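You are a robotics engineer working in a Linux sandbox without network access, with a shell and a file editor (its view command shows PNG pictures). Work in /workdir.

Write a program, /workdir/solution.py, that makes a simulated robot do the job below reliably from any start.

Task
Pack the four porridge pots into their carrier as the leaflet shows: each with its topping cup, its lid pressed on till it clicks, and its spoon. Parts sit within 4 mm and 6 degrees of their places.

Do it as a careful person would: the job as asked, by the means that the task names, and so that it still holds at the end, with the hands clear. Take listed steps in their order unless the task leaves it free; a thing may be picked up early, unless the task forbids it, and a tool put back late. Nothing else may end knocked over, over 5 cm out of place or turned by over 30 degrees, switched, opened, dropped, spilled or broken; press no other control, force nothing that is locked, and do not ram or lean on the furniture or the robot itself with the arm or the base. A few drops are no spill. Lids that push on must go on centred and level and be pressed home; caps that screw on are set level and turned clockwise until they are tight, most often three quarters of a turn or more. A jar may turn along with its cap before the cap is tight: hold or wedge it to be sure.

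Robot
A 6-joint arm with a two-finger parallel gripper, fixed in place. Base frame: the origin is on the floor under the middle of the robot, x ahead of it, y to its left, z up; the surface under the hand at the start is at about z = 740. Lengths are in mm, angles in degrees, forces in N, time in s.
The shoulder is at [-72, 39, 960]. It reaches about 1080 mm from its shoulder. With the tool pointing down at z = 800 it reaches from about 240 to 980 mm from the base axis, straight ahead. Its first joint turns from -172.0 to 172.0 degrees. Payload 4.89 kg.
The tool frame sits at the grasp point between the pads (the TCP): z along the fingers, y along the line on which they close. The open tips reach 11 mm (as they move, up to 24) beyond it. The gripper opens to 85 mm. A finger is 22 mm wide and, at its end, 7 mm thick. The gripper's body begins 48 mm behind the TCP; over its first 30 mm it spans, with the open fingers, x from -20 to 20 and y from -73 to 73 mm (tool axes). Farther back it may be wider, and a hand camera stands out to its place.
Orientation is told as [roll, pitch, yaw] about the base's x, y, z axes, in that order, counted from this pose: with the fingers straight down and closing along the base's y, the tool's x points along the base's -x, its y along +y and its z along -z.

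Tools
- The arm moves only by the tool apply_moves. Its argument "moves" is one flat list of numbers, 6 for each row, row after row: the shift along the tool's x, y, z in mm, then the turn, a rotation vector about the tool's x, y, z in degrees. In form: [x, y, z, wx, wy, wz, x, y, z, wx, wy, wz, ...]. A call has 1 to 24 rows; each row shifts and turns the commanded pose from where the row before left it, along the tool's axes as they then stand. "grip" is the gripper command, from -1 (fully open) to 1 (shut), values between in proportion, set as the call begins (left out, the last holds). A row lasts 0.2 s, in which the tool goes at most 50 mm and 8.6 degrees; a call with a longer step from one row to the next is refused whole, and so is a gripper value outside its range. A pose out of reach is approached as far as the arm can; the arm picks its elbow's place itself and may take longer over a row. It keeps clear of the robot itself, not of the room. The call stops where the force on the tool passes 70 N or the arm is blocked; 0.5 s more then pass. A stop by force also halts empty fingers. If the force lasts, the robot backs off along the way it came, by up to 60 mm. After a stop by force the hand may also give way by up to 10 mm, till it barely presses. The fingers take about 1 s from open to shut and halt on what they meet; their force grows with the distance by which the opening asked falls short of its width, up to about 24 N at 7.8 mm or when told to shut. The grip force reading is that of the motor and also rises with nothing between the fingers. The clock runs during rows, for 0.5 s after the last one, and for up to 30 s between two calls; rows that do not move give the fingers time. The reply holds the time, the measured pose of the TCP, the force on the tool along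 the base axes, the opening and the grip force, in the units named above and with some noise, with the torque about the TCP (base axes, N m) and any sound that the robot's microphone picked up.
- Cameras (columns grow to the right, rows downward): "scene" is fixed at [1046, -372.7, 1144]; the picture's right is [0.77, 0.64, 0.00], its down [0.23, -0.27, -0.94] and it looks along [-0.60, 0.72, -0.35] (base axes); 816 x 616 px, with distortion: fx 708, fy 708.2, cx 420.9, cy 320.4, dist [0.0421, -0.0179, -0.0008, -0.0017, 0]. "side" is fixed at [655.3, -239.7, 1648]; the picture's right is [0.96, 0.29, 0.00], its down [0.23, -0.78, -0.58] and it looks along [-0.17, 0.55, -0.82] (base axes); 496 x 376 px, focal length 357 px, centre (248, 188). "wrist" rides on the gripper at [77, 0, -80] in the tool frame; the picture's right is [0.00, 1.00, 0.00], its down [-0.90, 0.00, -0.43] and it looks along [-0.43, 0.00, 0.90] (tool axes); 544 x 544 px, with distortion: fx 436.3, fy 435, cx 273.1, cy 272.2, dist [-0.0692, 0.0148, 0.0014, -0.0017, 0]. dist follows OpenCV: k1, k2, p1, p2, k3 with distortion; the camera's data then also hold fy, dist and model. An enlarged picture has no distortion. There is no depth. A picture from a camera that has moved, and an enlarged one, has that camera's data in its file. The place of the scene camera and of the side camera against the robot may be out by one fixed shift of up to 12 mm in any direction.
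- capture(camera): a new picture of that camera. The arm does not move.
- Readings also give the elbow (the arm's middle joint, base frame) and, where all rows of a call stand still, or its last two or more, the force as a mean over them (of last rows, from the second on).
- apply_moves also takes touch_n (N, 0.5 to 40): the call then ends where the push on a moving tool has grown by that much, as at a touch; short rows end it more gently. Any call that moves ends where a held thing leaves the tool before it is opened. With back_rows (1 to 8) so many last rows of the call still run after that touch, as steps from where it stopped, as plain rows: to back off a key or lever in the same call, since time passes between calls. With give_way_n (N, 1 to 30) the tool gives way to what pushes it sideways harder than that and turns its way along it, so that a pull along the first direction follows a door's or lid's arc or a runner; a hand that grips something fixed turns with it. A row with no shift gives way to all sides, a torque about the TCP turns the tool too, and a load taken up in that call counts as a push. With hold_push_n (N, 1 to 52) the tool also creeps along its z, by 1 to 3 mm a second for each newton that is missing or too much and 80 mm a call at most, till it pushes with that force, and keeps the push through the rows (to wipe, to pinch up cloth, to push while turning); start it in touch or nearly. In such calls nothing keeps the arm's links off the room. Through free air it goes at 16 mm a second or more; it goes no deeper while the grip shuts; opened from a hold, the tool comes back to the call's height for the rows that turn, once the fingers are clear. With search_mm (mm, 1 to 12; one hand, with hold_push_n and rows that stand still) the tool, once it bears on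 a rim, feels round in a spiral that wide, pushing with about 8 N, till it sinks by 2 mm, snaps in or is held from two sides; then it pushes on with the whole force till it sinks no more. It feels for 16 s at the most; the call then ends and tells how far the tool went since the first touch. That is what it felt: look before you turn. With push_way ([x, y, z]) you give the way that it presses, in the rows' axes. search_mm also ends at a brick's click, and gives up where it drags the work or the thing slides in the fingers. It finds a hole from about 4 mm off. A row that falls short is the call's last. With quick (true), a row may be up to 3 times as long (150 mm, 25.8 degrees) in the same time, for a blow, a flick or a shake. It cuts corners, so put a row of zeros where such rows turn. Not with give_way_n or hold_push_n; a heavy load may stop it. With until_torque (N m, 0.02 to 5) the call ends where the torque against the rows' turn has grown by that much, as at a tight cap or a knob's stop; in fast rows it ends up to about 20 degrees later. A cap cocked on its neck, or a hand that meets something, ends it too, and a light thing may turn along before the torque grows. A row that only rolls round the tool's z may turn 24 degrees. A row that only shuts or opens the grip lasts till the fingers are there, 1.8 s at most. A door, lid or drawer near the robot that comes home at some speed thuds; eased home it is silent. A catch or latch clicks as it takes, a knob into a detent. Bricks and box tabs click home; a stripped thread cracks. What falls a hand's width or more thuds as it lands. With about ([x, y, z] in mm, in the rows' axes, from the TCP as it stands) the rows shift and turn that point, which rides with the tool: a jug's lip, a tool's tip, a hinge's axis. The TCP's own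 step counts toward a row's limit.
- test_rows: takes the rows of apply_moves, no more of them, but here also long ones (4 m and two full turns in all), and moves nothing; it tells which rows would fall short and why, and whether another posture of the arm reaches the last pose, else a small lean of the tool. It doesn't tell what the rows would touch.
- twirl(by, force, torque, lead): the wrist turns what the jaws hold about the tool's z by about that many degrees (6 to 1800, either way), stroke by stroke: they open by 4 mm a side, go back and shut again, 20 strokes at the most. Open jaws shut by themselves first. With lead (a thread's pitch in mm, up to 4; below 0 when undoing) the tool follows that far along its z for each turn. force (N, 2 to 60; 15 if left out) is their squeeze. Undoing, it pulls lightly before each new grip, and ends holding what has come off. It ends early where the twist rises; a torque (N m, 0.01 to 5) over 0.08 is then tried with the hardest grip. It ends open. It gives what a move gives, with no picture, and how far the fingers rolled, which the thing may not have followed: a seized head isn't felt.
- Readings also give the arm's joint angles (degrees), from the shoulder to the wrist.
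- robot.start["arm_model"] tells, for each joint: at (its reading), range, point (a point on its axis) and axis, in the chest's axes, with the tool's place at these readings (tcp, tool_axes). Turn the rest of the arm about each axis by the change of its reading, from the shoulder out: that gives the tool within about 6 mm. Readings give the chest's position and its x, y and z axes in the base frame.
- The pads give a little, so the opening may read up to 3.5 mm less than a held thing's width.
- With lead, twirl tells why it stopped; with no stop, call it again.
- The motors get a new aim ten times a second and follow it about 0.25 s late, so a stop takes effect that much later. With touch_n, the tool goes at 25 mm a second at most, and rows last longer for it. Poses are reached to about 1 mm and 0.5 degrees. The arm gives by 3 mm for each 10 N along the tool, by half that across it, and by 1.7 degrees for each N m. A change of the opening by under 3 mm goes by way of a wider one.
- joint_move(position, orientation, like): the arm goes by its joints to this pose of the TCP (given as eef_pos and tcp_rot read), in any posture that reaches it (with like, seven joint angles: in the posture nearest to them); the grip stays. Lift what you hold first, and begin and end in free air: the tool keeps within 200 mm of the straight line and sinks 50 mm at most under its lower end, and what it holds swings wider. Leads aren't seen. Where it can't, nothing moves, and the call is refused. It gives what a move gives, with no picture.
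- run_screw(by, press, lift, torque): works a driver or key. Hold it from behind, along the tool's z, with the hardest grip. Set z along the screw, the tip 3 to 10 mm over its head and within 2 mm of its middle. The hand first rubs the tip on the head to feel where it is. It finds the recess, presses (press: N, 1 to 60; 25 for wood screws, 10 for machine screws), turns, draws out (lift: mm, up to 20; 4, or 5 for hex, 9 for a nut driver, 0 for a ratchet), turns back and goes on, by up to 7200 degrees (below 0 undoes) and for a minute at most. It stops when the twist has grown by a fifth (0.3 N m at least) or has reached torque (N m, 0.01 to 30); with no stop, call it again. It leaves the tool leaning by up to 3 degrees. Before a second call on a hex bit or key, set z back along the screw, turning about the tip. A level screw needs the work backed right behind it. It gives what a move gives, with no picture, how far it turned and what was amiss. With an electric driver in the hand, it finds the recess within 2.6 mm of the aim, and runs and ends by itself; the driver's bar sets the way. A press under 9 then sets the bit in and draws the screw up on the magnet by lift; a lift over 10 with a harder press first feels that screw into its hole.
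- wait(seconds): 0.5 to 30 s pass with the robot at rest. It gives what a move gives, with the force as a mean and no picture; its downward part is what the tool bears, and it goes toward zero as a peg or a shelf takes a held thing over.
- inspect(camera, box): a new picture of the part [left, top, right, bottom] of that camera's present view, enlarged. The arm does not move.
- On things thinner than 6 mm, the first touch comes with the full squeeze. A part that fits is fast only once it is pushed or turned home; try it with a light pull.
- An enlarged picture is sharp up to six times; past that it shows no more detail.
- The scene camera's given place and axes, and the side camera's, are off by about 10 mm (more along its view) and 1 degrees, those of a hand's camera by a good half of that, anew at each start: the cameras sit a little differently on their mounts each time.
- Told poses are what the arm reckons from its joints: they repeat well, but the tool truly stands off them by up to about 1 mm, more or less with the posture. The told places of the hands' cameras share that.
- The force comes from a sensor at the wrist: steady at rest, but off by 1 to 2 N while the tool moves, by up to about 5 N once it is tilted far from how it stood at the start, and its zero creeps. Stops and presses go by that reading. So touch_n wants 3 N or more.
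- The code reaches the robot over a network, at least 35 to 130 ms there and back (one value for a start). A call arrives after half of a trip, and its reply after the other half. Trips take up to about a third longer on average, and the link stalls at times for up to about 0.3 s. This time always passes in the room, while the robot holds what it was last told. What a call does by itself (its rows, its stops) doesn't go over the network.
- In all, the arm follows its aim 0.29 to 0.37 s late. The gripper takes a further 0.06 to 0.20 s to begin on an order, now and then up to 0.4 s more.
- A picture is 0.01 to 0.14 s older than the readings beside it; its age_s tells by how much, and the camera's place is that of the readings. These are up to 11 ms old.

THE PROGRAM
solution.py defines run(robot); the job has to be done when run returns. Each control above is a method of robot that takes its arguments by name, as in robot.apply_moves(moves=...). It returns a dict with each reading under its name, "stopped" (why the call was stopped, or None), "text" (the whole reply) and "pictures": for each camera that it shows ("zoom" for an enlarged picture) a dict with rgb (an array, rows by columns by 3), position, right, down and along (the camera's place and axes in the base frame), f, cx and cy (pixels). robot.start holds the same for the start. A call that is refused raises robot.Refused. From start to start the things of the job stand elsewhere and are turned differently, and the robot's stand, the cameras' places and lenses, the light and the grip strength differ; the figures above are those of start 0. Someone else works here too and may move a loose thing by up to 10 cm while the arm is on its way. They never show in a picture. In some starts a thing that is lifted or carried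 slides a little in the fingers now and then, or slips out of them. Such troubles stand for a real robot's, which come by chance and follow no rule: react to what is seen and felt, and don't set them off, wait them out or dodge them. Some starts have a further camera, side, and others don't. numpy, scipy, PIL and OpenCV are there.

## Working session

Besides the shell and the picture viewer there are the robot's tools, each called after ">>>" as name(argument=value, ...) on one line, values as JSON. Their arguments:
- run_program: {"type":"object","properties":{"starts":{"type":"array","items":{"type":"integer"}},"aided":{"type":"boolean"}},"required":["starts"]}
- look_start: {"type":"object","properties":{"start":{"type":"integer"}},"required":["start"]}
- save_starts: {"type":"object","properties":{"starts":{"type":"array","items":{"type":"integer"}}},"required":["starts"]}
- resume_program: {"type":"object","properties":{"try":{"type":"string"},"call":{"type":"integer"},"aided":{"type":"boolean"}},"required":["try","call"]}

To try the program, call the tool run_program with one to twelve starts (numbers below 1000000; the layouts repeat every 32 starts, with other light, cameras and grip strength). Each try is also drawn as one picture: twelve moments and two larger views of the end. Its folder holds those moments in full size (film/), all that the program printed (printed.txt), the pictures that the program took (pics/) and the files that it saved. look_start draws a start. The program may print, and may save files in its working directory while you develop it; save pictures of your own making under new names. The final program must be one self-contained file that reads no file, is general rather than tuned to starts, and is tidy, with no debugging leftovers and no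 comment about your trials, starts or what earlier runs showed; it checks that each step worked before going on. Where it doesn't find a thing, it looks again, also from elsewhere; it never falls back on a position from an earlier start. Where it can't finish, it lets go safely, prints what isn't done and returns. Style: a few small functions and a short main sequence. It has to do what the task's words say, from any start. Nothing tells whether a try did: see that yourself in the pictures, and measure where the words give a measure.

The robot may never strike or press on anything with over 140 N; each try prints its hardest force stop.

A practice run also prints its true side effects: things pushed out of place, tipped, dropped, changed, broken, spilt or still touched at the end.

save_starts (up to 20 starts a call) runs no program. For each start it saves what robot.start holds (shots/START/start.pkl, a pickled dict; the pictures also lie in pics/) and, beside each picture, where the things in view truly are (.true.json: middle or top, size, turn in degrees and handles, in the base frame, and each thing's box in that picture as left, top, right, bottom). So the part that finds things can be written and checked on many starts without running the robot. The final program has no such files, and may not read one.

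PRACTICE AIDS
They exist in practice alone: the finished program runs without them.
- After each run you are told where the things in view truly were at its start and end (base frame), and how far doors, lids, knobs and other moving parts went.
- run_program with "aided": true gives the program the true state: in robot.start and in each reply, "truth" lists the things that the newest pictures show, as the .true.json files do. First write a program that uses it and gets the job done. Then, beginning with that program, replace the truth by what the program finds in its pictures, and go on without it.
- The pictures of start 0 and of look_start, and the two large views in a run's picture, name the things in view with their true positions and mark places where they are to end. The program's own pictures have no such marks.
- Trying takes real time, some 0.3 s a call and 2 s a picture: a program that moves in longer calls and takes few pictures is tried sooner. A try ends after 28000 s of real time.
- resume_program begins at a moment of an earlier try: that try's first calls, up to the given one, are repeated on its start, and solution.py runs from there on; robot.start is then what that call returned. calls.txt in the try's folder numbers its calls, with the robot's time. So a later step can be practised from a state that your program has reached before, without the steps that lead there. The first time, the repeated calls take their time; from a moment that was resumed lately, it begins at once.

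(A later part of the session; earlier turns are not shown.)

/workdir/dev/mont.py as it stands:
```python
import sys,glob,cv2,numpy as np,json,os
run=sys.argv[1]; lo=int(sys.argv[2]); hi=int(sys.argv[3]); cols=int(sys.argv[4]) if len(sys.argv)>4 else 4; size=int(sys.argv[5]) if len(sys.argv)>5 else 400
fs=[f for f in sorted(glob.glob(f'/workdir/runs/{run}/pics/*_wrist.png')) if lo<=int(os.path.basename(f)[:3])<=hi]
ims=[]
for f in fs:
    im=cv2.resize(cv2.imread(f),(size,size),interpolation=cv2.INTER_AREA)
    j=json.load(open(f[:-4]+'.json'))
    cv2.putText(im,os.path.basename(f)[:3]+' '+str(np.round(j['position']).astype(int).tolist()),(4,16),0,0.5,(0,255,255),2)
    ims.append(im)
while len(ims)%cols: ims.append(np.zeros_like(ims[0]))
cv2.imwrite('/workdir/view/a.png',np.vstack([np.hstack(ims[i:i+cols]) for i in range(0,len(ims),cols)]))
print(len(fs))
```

View /workdir/view/a.png

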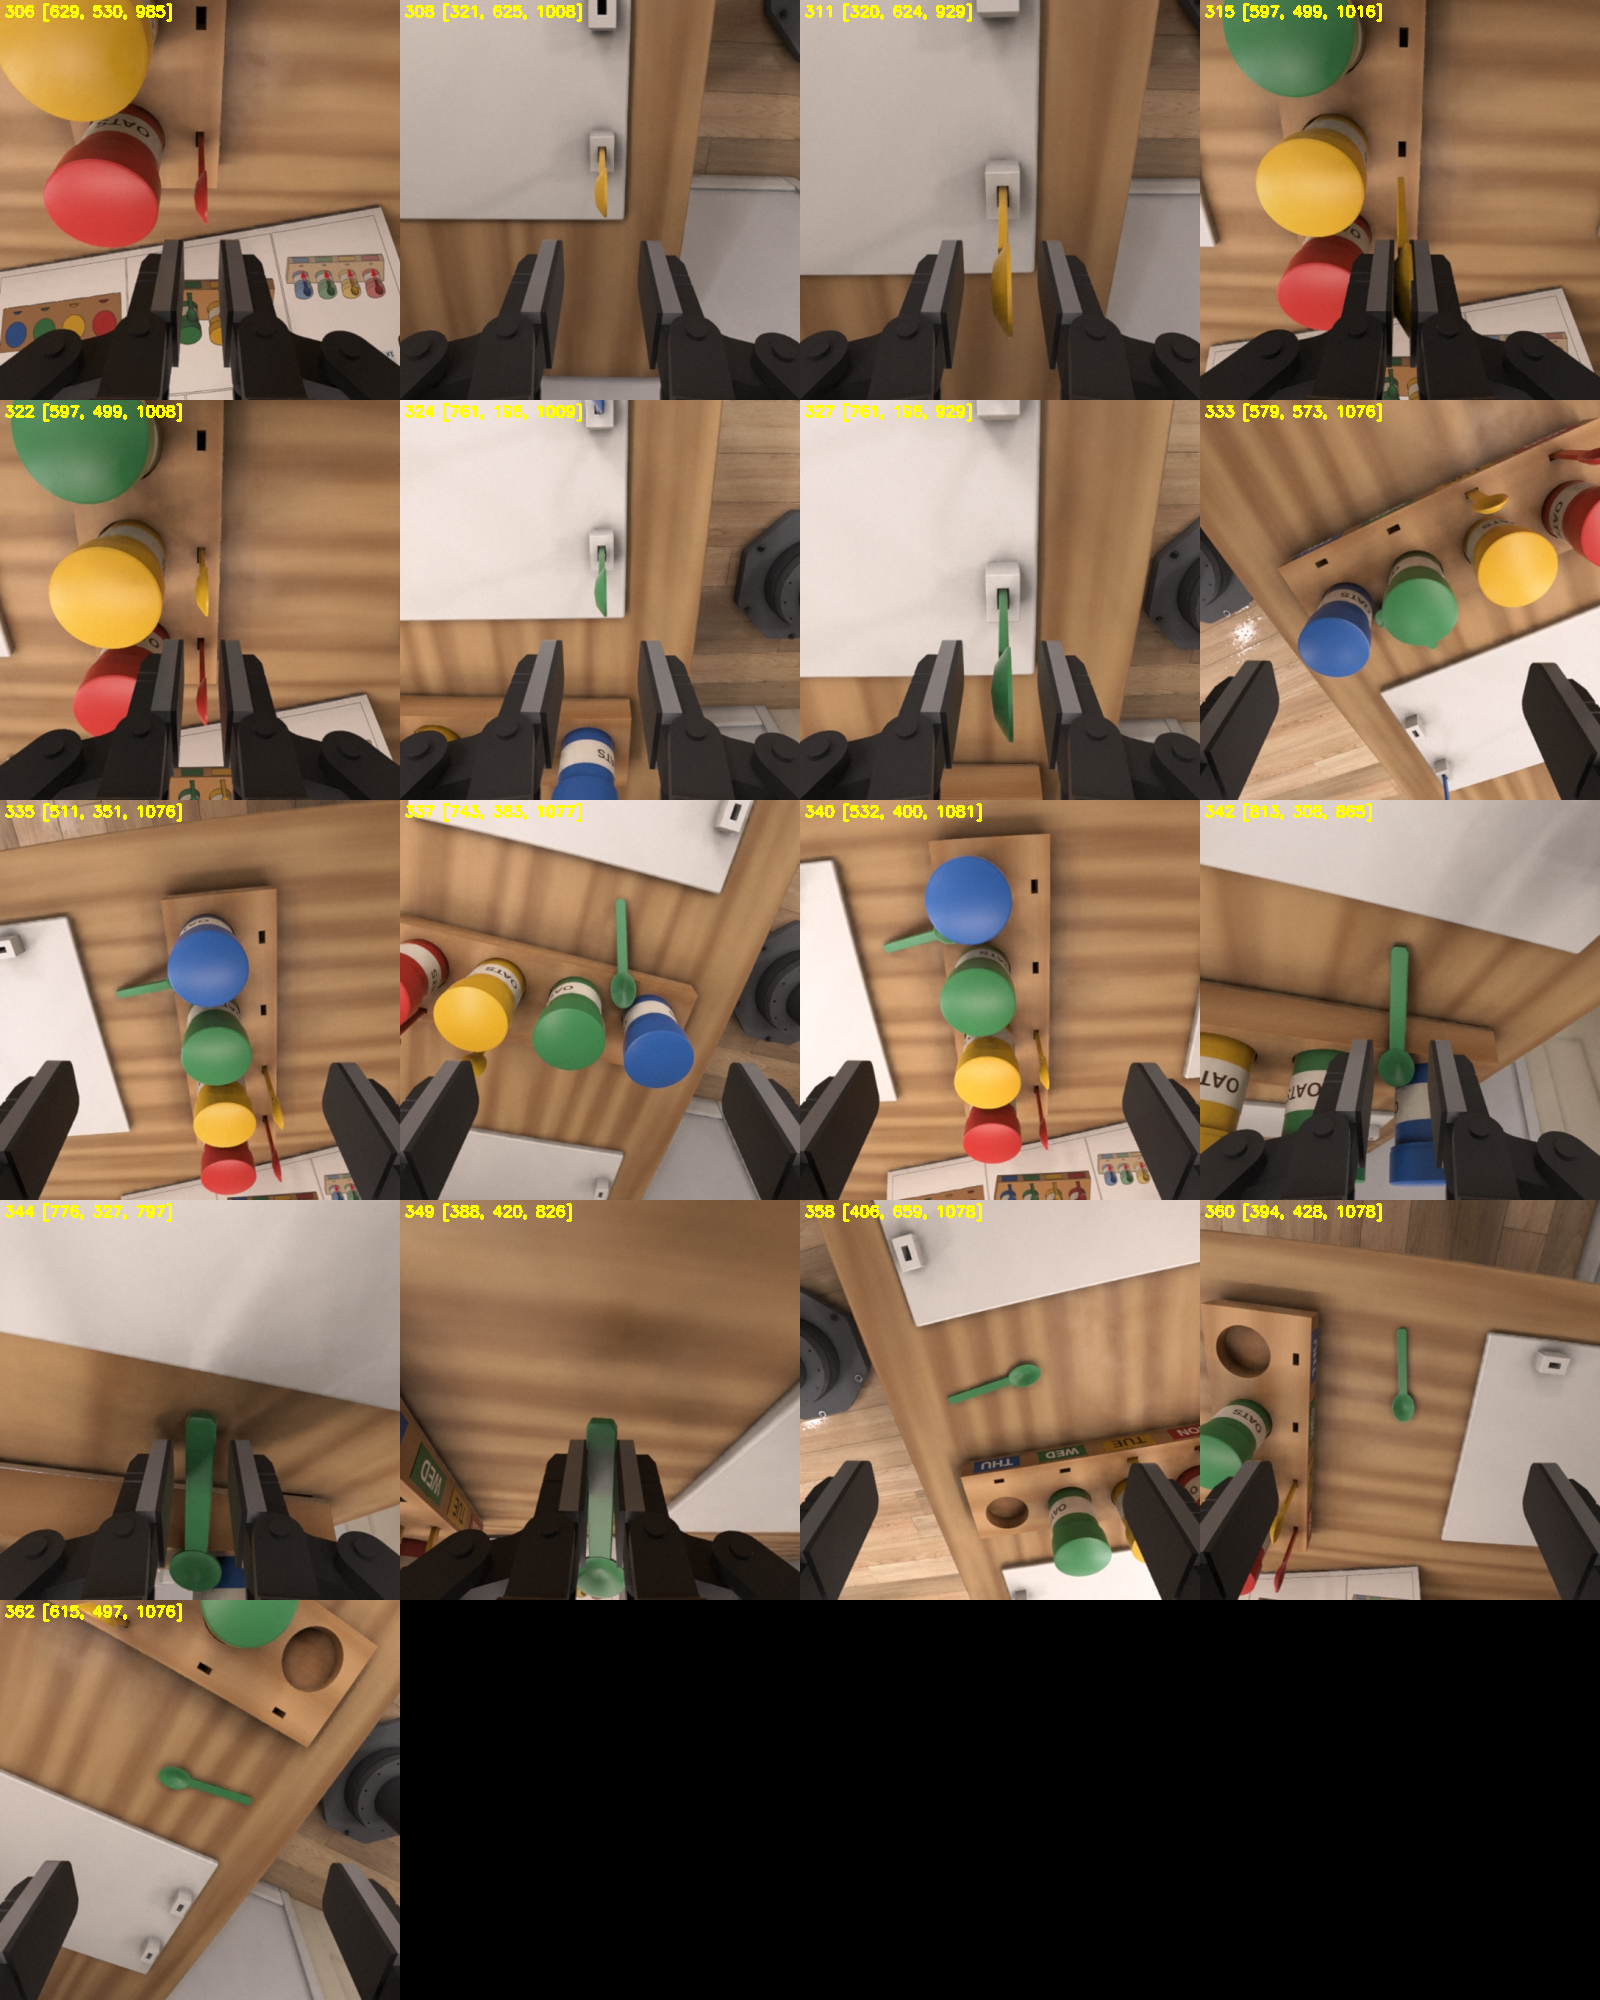

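```bash
cd /workdir; cat runs/042_start142/printed.txt; ls runs/042_start142/pics | grep png | tr '\n' ' '; cat dev/t42.py; cat dev/t48.py
```

```text
Setback: the blue spoon didn't go in.
Setback: the blue spoon can't be reached.
Setback: the blue spoon wasn't found.
Setback: the blue spoon wasn't found.
Setback: the blue spoon wasn't found.
Setback: the blue spoon wasn't found.
Setback: the blue spoon wasn't found.
Setback: the blue spoon wasn't found.
Not done: the blue spoon isn't packed.
000_scene.png 000_side.png 000_wrist.png 002_wrist.png 005_wrist.png 007_wrist.png 011_wrist.png 014_wrist.png 016_wrist.png 018_wrist.png 021_wrist.png 023_wrist.png 026_wrist.png 028_wrist.png 031_wrist.png 033_wrist.png 036_wrist.png 039_wrist.png 041_wrist.png 044_wrist.png 046_wrist.png 049_wrist.png 051_wrist.png 054_wrist.png 056_wrist.png 059_wrist.png 061_wrist.png 064_wrist.png 066_wrist.png 071_wrist.png 079_wrist.png 082_wrist.png 084_wrist.png 089_wrist.png 097_wrist.png 099_wrist.png 102_wrist.png 106_wrist.png 114_wrist.png 117_wrist.png 119_wrist.png 125_wrist.png 133_wrist.png 135_wrist.png 137_wrist.png 142_wrist.png 149_wrist.png 152_wrist.png 154_wrist.png 159_wrist.png 167_wrist.png 169_wrist.png 172_wrist.png 177_wrist.png 185_wrist.png 187_wrist.png 189_wrist.png 194_wrist.png 201_wrist.png 203_wrist.png 206_wrist.png 211_wrist.png 219_wrist.png 221_wrist.png 223_wrist.png 228_wrist.png 236_wrist.png 238_wrist.png 240_wrist.png 245_wrist.png 253_wrist.png 255_wrist.png 257_wrist.png 262_wrist.png 269_wrist.png 271_wrist.png 273_wrist.png 279_wrist.png 286_wrist.png 290_wrist.png 292_wrist.png 298_wrist.png 306_wrist.png 308_wrist.png 310_wrist.png 316_wrist.png 324_wrist.png 327_wrist.png 329_wrist.png 335_wrist.png 343_wrist.png 351_wrist.png 360_wrist.png 368_wrist.png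 376_wrist.png 385_wrist.png 393_wrist.png 405_wrist.png 407_wrist.png 409_wrist.png 411_wrist.png 413_wrist.png 415_wrist.png 417_wrist.png 419_wrist.png 421_wrist.png 423_wrist.png 426_wrist.png 428_wrist.png 430_wrist.png 432_wrist.png 434_wrist.png 437_wrist.png 439_wrist.png 441_wrist.png 443_wrist.png 445_wrist.png 447_wrist.png 449_wrist.png 451_wrist.png 453_wrist.png 455_wrist.png 458_wrist.png 460_wrist.png 462_wrist.png 464_wrist.png 466_wrist.png 468_wrist.png 470_wrist.png 472_wrist.png 474_wrist.png 476_wrist.png 479_wrist.png 481_wrist.png 483_wrist.png 485_wrist.png 487_wrist.png 489_wrist.png 491_wrist.png 493_wrist.png 495_wrist.png 497_wrist.png 499_wrist.png 501_wrist.png 504_wrist.png 506_wrist.png 508_wrist.png 510_wrist.png 512_wrist.png 514_wrist.png 516_wrist.png 518_wrist.png 520_wrist.png 522_wrist.png 524_wrist.png 526_wrist.png 528_wrist.png 531_wrist.png 533_wrist.png 535_wrist.png 537_wrist.png 539_wrist.png 541_wrist.png 543_wrist.png 545_wrist.png 547_wrist.png 549_wrist.png 551_wrist.png 553_wrist.png 555_wrist.png 557_wrist.png 560_wrist.png 562_wrist.png 564_wrist.png 566_wrist.png 568_wrist.png 570_wrist.png 572_wrist.png 574_wrist.png 576_wrist.png 578_wrist.png 580_wrist.png 582_wrist.png 584_wrist.png 586_wrist.png 588_wrist.png 591_wrist.png 593_wrist.png 595_wrist.png 597_wrist.png 599_wrist.png from data import *
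import json,os,time
np.set_printoptions(suppress=True,precision=1,linewidth=200)
S=load_src(*ALL)
RUNS=[(31,n) for n in range(104,116)]+[(35,n) for n in range(116,128)]
def load(run,n):
    F='/workdir/runs/%03d_start%d/pics/'%(run,n)
    st=pickle.load(open(f'/workdir/shots/{n}/start.pkl','rb')); lens=S.Lens(S.white_balance([st['pictures']['scene']['rgb']]))
    cam=S.inverse(hand_of(S,st))@S.View(st['pictures']['wrist'],lens).told
    N=sorted(int(os.path.basename(f)[:3]) for f in glob.glob(F+'*_wrist.png'))[1:]
    def get(k,w=85):
        pic=json.load(open(F+'%03d_wrist.json'%k)); pic['rgb']=cv2.imread(F+'%03d_wrist.png'%k)[...,::-1].copy()
        v=S.View(pic,lens,S.View(pic,lens).told@S.inverse(cam),w); v.n=k; return v
    T=[]
    for f in glob.glob(f'/workdir/shots/{n}/pics/*.true.json'):
        for t in json.load(open(f))['things']:
            if not any(u['name']==t['name'] and np.linalg.norm(np.array(u['centre'])-t['centre'])<5 for u in T): T.append(t)
    V=[get(k) for k in N[:4]]; sc=S.Scene(FakeArm(V[-1].hand)); q=S.calibrate(sc.carrier,V)
    V+=[get(k) for k in N[4:14]]; lens.tint=S.white_balance([v.rgb for v in V])
    for v in V: v.masks.clear()
    S.fit(sc.carrier,V,S.LEVEL,(4,3,2,2),calibrate=True)
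    leaflet=S.find_marked(S.LEAFLET,S.LEAFLET.marks,[d[0] for d in S.DAYS],V,least=.5)
    if leaflet is not None: sc.fixtures.append(S.Thing(S.LEAFLET,None,leaflet))
    return sc,V,T,q,get,N
def truth_for(p,T):
    same=[t for t in T if p.shape.name==t['name'].split()[-1] and (p.shape.name!='cup' or p.colour in t['name'])]
    return min(same,key=lambda t:np.linalg.norm(p.middle-t['centre'])) if same else None
def one(a):
    t0=time.process_time(); sc,V,T,q,_,_=load(*a); out='%d cal %.2f '%(a[1],q)
    for p in sc.parts:
        t1=time.process_time(); sure=sc.spot(p,V); dt=time.process_time()-t1
        if p.pose is None: out+=f'[{p} NONE] '; continue
        t=truth_for(p,T); e=np.linalg.norm(p.middle-t['centre']) if t else -1; tl=p.tilt-t['tilt'] if t else 0
        if str(p)=='blue lid': e=tl=0
        if not sure or e>3.5 or abs(tl)>6 or p.shape is S.PLAIN_CUP: out+='[%s %s e%.1f t%.0f %.0fs] '%(p,'' if sure else 'UNSURE',e,tl,dt)
    return out+'%.0fs'%(time.process_time()-t0)
if __name__=='__main__':
    from multiprocessing import Pool
    cv2.setNumThreads(1)
    for o in Pool(2).imap(one,[r for r in RUNS if len(sys.argv)<2 or str(r[1]) in sys.argv]): print(o,flush=True)
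from t42 import *
from itertools import product
class A(FakeArm):
    def hold(s,p): s.load,s.grip=p,S.inverse(s.hand)@p.pose
if __name__=='__main__':
  sc,V,T,q,get,N=load(39,137); ims=[]
  for p in sc.pots+sc.lids: p.pose=sc.seat(p).pose
  for n,k in ((317,1),(333,2),(339,2),(433,3),(502,2)):
    v=get(n,6.5); p=sc.spoons[k]; seat=sc.seat(p).pose
    g0=min((S.inverse(g.tool) for g in S.grasps(S.SPOON) if g.final),key=lambda g:np.linalg.norm((v.hand@g-seat)[:3,:3]))
    arm=sc.arm=A(v.hand); p.pose=v.hand@g0; arm.hold(p)
    across, tips = abs(arm.grip[1, :3]), arm.hand @ S.shift(S.Z * S.tip_length(0)); spread=np.r_[2.5 - 1.8 * across, 0.8 + 3 * across]
    print(n,p,'tilt of guess %.0f'%p.tilt); res=[]
    for swing,slide in product((0,-8,8,-16,16),(0,7,14,21)):
        g=p.at(tips @ S.turn(S.X * swing) @ S.inverse(tips) @ S.shift(S.Z * -slide) @ p.pose)
        q=S.fit(g,[v],spread*(2 if swing else 1),S.WIDE,sc.others(p)); res.append((q,swing,slide,g))
    for q,sw,sl,g in [res[0]]+sorted(res,key=lambda r:-r[0])[:4]: print('   %.2f'%q,sw,sl,'foot moved',S.step_between(p.pose,g.pose))
    box=np.s_[480:1320,660:1020]
    ims+=[draw(S,v,[res[0][3]],3)[box],draw(S,v,[max(res,key=lambda r:r[0])[3]],3)[box]] if n in (333,502) else []
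    if n==333: ims.append(cv2.resize(np.dstack([v.mask('green')]*3),None,fx=3,fy=3)[box])
    p.pose=None
  cv2.imwrite('/workdir/view/a.png',np.hstack(ims))
```

View /workdir/runs/042_start142/film.png

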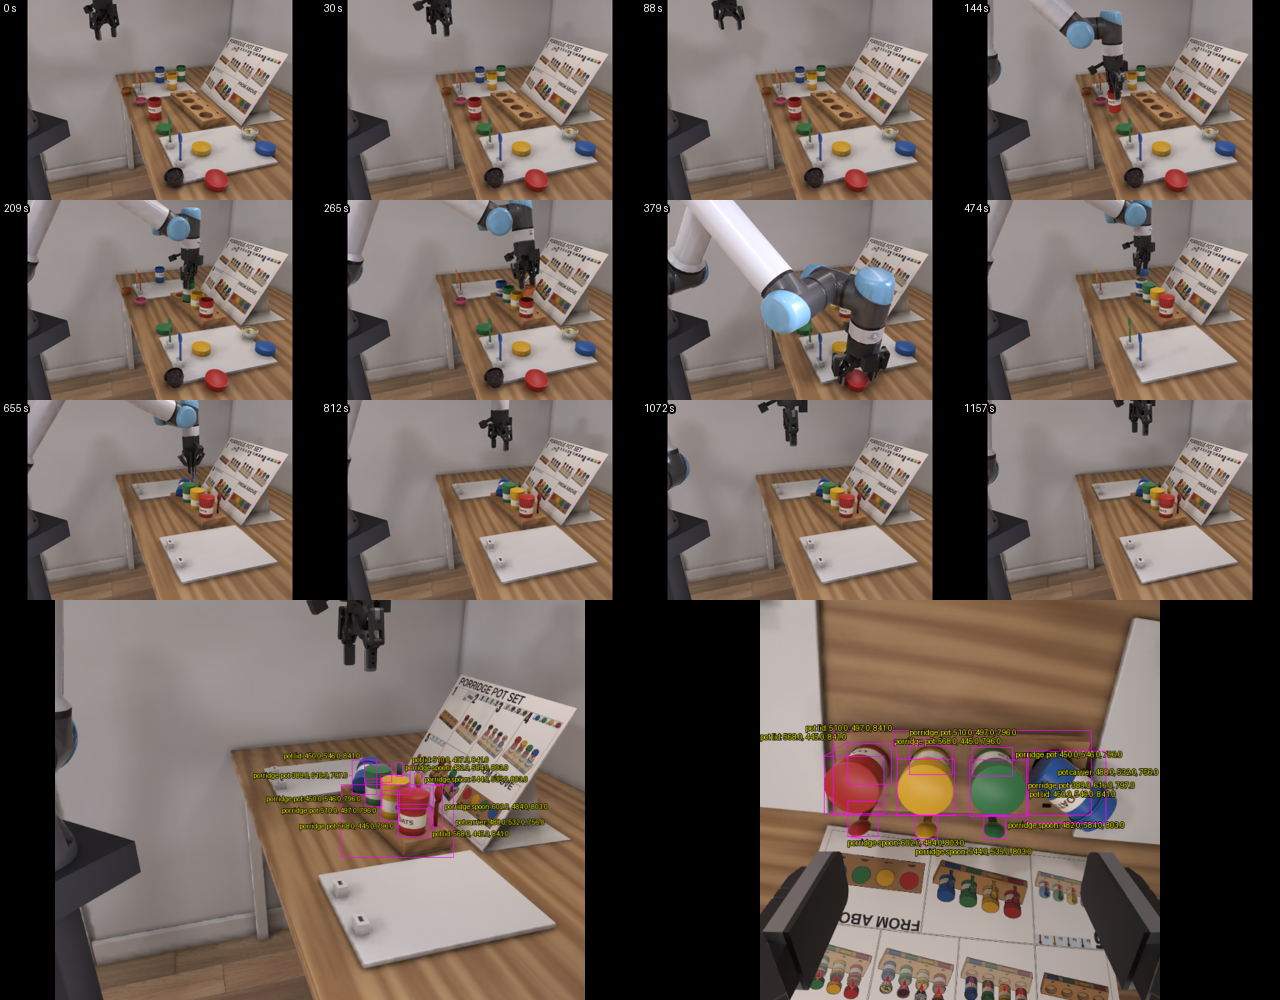

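```bash
cd /workdir; python3 dev/mont.py 042_start142 253 405 6 300
```

```text
28
```

View /workdir/view/a.png

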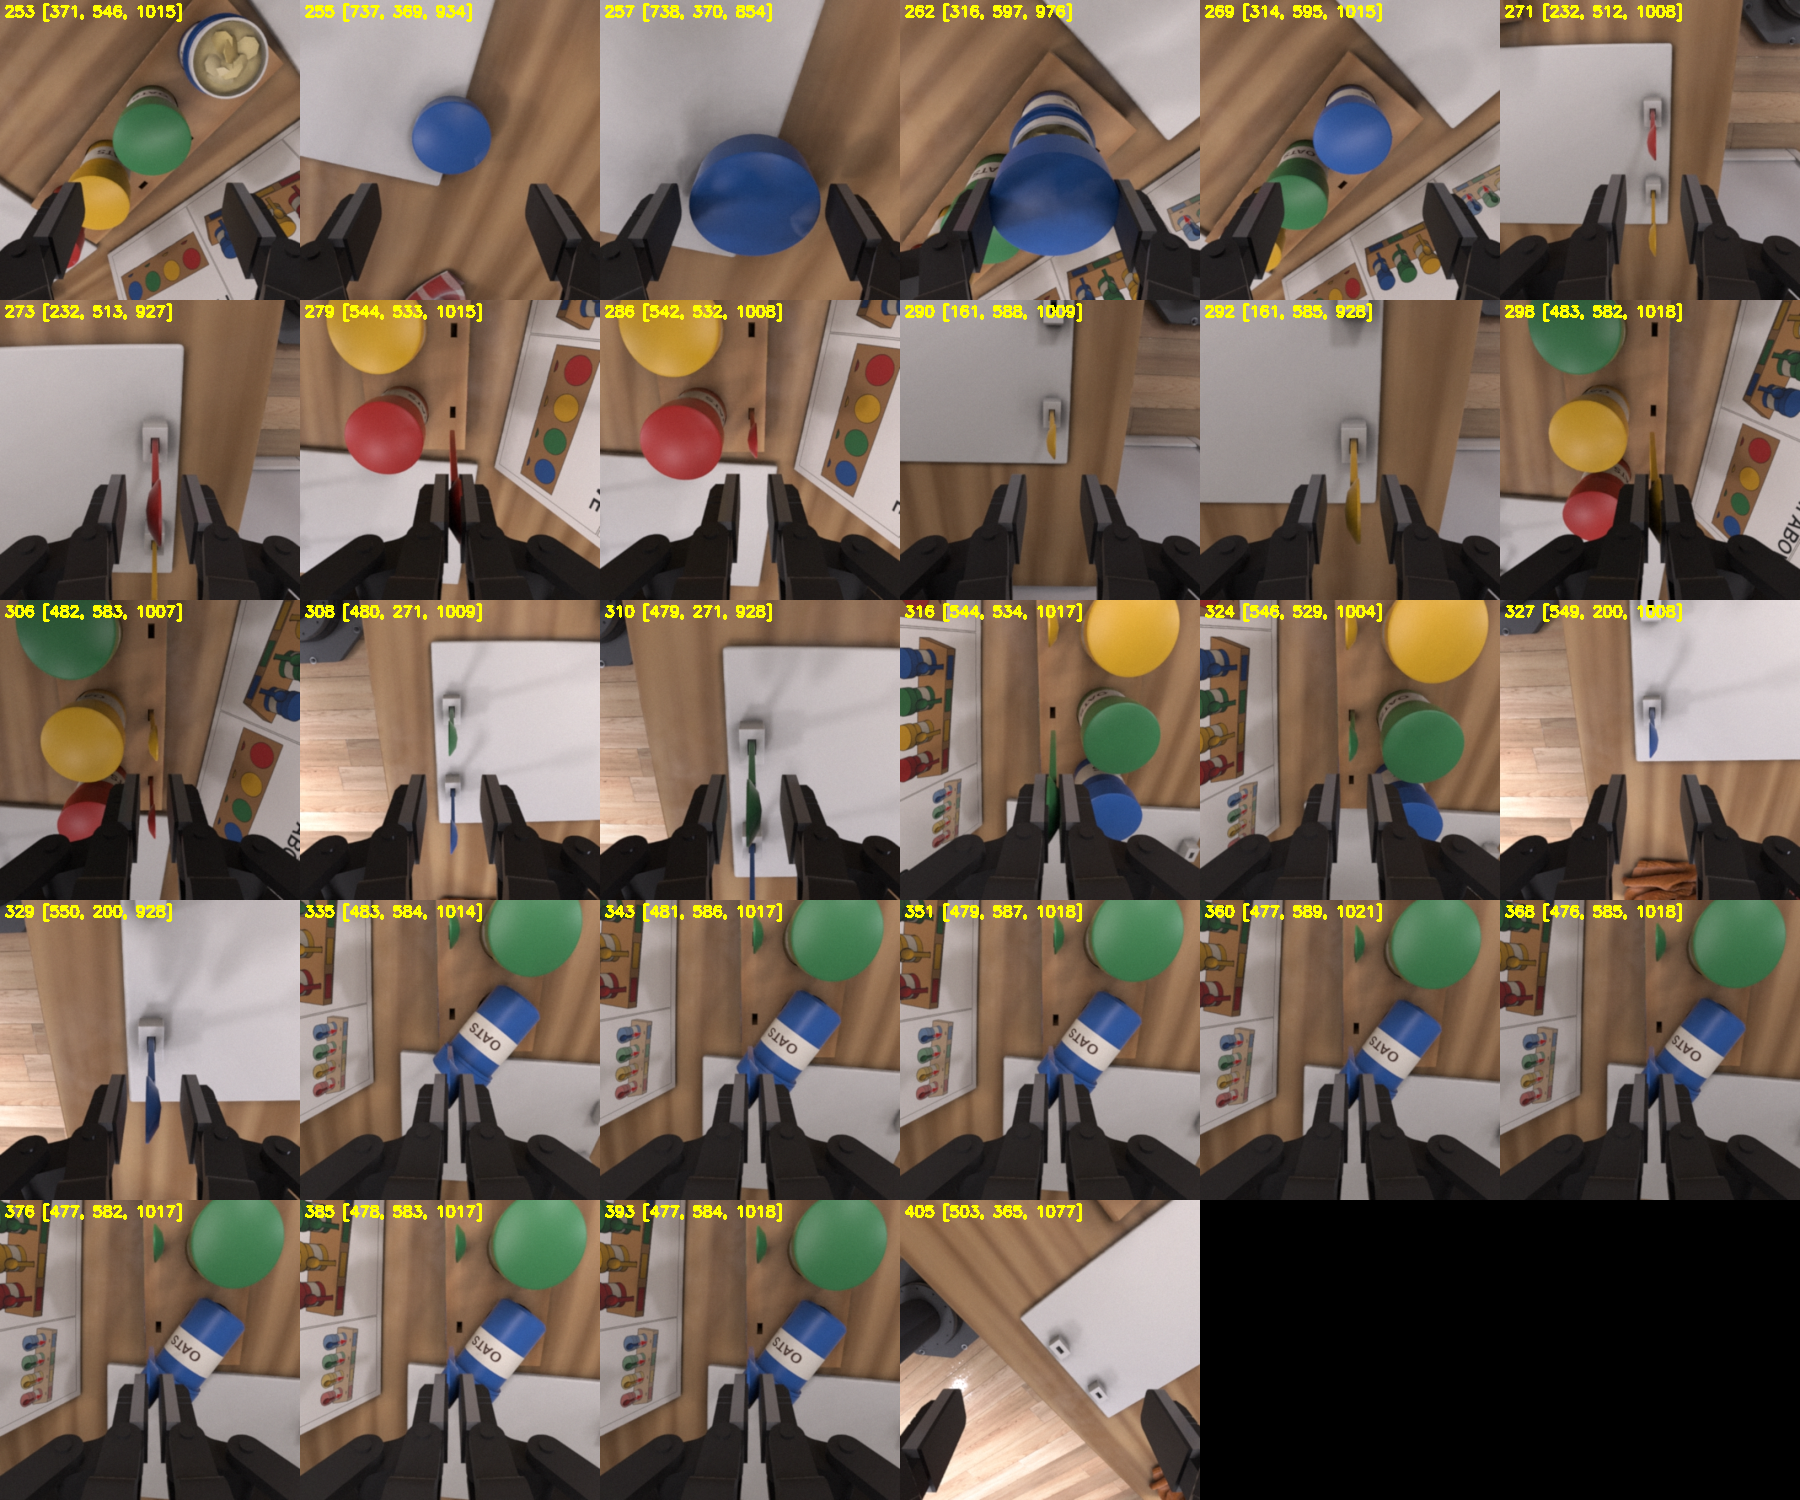

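```bash
cd /workdir; python3 - <<'EOF'
import cv2,numpy as np
ims=[cv2.resize(cv2.imread(f'runs/042_start142/pics/{n}_wrist.png'),None,fx=1.5,fy=1.5,interpolation=cv2.INTER_CUBIC) for n in (316,335)]
cv2.imwrite('view/a.png',np.hstack(ims))
EOF
awk 'NR>=270 && NR<=330' runs/042_start142/calls.txt | tr '\n' ';'; cat dev/data.py
```

```text
270 565.6 s apply_moves;271 565.6 s capture;272 570.1 s apply_moves;273 570.1 s capture;274 571.5 s apply_moves;275 572.9 s apply_moves;276 574.6 s apply_moves;277 580.4 s apply_moves;278 582.9 s apply_moves;279 582.9 s capture;280 586.5 s apply_moves;281 588.3 s apply_moves;282 593.4 s apply_moves;283 595.0 s wait;284 596.0 s apply_moves;285 598.3 s apply_moves;286 598.3 s capture;287 604.6 s apply_moves;288 607.1 s apply_moves;289 607.1 s capture;290 611.4 s apply_moves;291 611.5 s capture;292 613.2 s apply_moves;293 614.9 s apply_moves;294 620.7 s apply_moves;295 623.2 s apply_moves;296 623.2 s capture;297 626.6 s apply_moves;298 628.1 s wait;299 629.3 s apply_moves;300 630.9 s wait;301 632.3 s apply_moves;302 633.8 s wait;303 635.8 s apply_moves;304 635.9 s capture;305 639.2 s apply_moves;306 640.8 s wait;307 641.9 s apply_moves;308 643.5 s wait;309 644.8 s apply_moves;310 646.4 s wait;311 648.4 s apply_moves;312 648.4 s capture;313 651.8 s apply_moves;314 653.3 s wait;315 654.5 s apply_moves;316 656.1 s wait;317 657.5 s apply_moves;318 659.1 s wait;319 661.1 s apply_moves;320 661.1 s capture;321 664.4 s apply_moves;322 666.0 s wait;323 667.2 s apply_moves;324 668.8 s wait;325 670.2 s apply_moves;326 671.7 s wait;327 673.8 s apply_moves;328 673.8 s capture;329 677.1 s apply_moves;330 678.6 s wait;import pickle,glob,sys,numpy as np,cv2
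sys.path.insert(0,'/workdir/dev')
from mont import mont
def load_src(*names):
    import types
    m=types.ModuleType('sol'); sys.modules['sol']=m
    exec(compile('\n'.join(open(f'/workdir/src/{n}.py').read() for n in names),'sol','exec'),m.__dict__); return m
def hand_of(S,r):
    p=S.shift(r['eef_pos']); p[:3,:3]=S.Rotation.from_euler('xyz',r['tcp_rot'],degrees=True).as_matrix()@np.diag([-1.,1,-1]); return p
def survey(S,f):
    st,out=pickle.load(open(f,'rb'))
    lens=S.Lens(S.white_balance([o['pic']['rgb'] for o in out]))
    T=list(st['truth'])
    for o in out:
        for t in o['truth']:
            if not any(u['name']==t['name'] and np.linalg.norm(np.array(u['centre'])-t['centre'])<5 for u in T): T.append(t)
    return st,T,[S.View(o['pic'],lens,hand_of(S,o['move']),o['move']['width']) for o in out]
def draw(S,view,things,k=2,box=None):
    im=cv2.resize(view.rgb[...,::-1].copy(),None,fx=k,fy=k,interpolation=cv2.INTER_CUBIC)
    im[cv2.resize(view.free,None,fx=k,fy=k)<.5]//=2
    for t in things:
        if t.pose is None: continue
        P,N,pol=S.contour(t,view,[o for o in things if o is not t and o.pose is not None])
        if not len(P): continue
        for (u,v),p in zip(view.project(S.apply(t.pose,P)),pol):
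            cv2.circle(im,(int((u+.5)*k*16-8),int((v+.5)*k*16-8)),14,(255,0,255) if p else (255,255,0),-1,cv2.LINE_AA,4)
    return im
def calibrated(S,n):
    st,T,V=survey(S,f'/workdir/runs/009_start{n}/data.pkl'); t=[t for t in T if 'carrier' in t['name']][0]
    c=S.Thing(S.CARRIER,None,S.shift([*t['centre'][:2],740])@S.turn(S.Z*t['yaw']))
    S.fit(c,V[-2:],[20,20,.01,.01,.01,5],(24,16,12,8,6,4),calibrate=True)
    S.fit(c,V,[20,20,.01,.01,.01,5],(6,4,3,2,2),calibrate=True)
    return st,T,V,c
STARTS=(32,33,34,37,39,40,41,42,43,44,47,48)
def replay(S,folder):
    """views of a dev run, each with .n (call), .truth, .things"""
    import json,os
    looks=pickle.load(open(f'{folder}/looks.pkl','rb'))
    files=[f for f in sorted(glob.glob(f'{folder}/pics/*_wrist.png'),key=lambda f:int(os.path.basename(f).split('_')[0]))][1:]
    lens=S.Lens(looks[-1]['tint']); lens.error=looks[-1]['error']
    def get(n):
        k=[l['n'] for l in looks].index(n); l=looks[k]
        pic=json.load(open(files[k][:-3]+'json')); pic['rgb']=cv2.imread(files[k])[...,::-1].copy()
        v=S.View(pic,lens,l['hand'],l['opening']); v.n=n; v.truth=l['truth']; v.things=l['things']; return v
    return [l['n'] for l in looks],get
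def thing_named(S,name,pose=None):
    c,s=name.split(); sh=getattr(S,s.upper())
    if c in('banana','chocolate'): sh=S.PLAIN_CUP
    return S.Thing(sh,None if c=='None' else c,pose)
def things_of(S,v): return [thing_named(S,n,p) for n,p in v.things]
class FakeArm:
    def __init__(s,hand): s.hand=hand; s.load=None; s.opening=85
def scene_at(S,folder,n):
    """the Scene of a dev run as it was at the last look at or before call n"""
    looks=pickle.load(open(f'{folder}/looks.pkl','rb')); l=[l for l in looks if l['n']<=n][-1]
    sc=S.Scene(FakeArm(l['hand']))
    g=cv2.imread(f'{folder}/ground.png',0)[::-1]; g=np.repeat(np.repeat(g,2,0),2,1)
    sc.ground=np.where(g>200,3000,740).astype(np.int16)
    names={str(p):p for p in sc.parts}
    for name,pose in l['things']:
        if name in names: names[name].pose=pose
        elif name=='None carrier': sc.carrier.pose=pose
        else: sc.fixtures.append(thing_named(S,name,pose))
    sc.named=names; sc.packed=[p for p in sc.parts if p.pose is not None and sc.in_seat(p)]
    return sc
ALL=('a_vision','b_find','c_plan','d_run')
def lowerings(folder,kind):
    """(call, part name) of the looks just before a part was lowered"""
    import re
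    L=open(folder+'/log.txt').read().split('\n'); out=[]
    for i,l in enumerate(L):
        m=re.match(r'(\d+)\|    fit (\w+ %s) 1 '%kind,l)
        if m and 'fit None carrier' in L[i+1] and 'fit None' not in L[i-1] and "'touch_n': 5" in L[i-1]: out.append((int(m[1]),m[2]))
    return out
```

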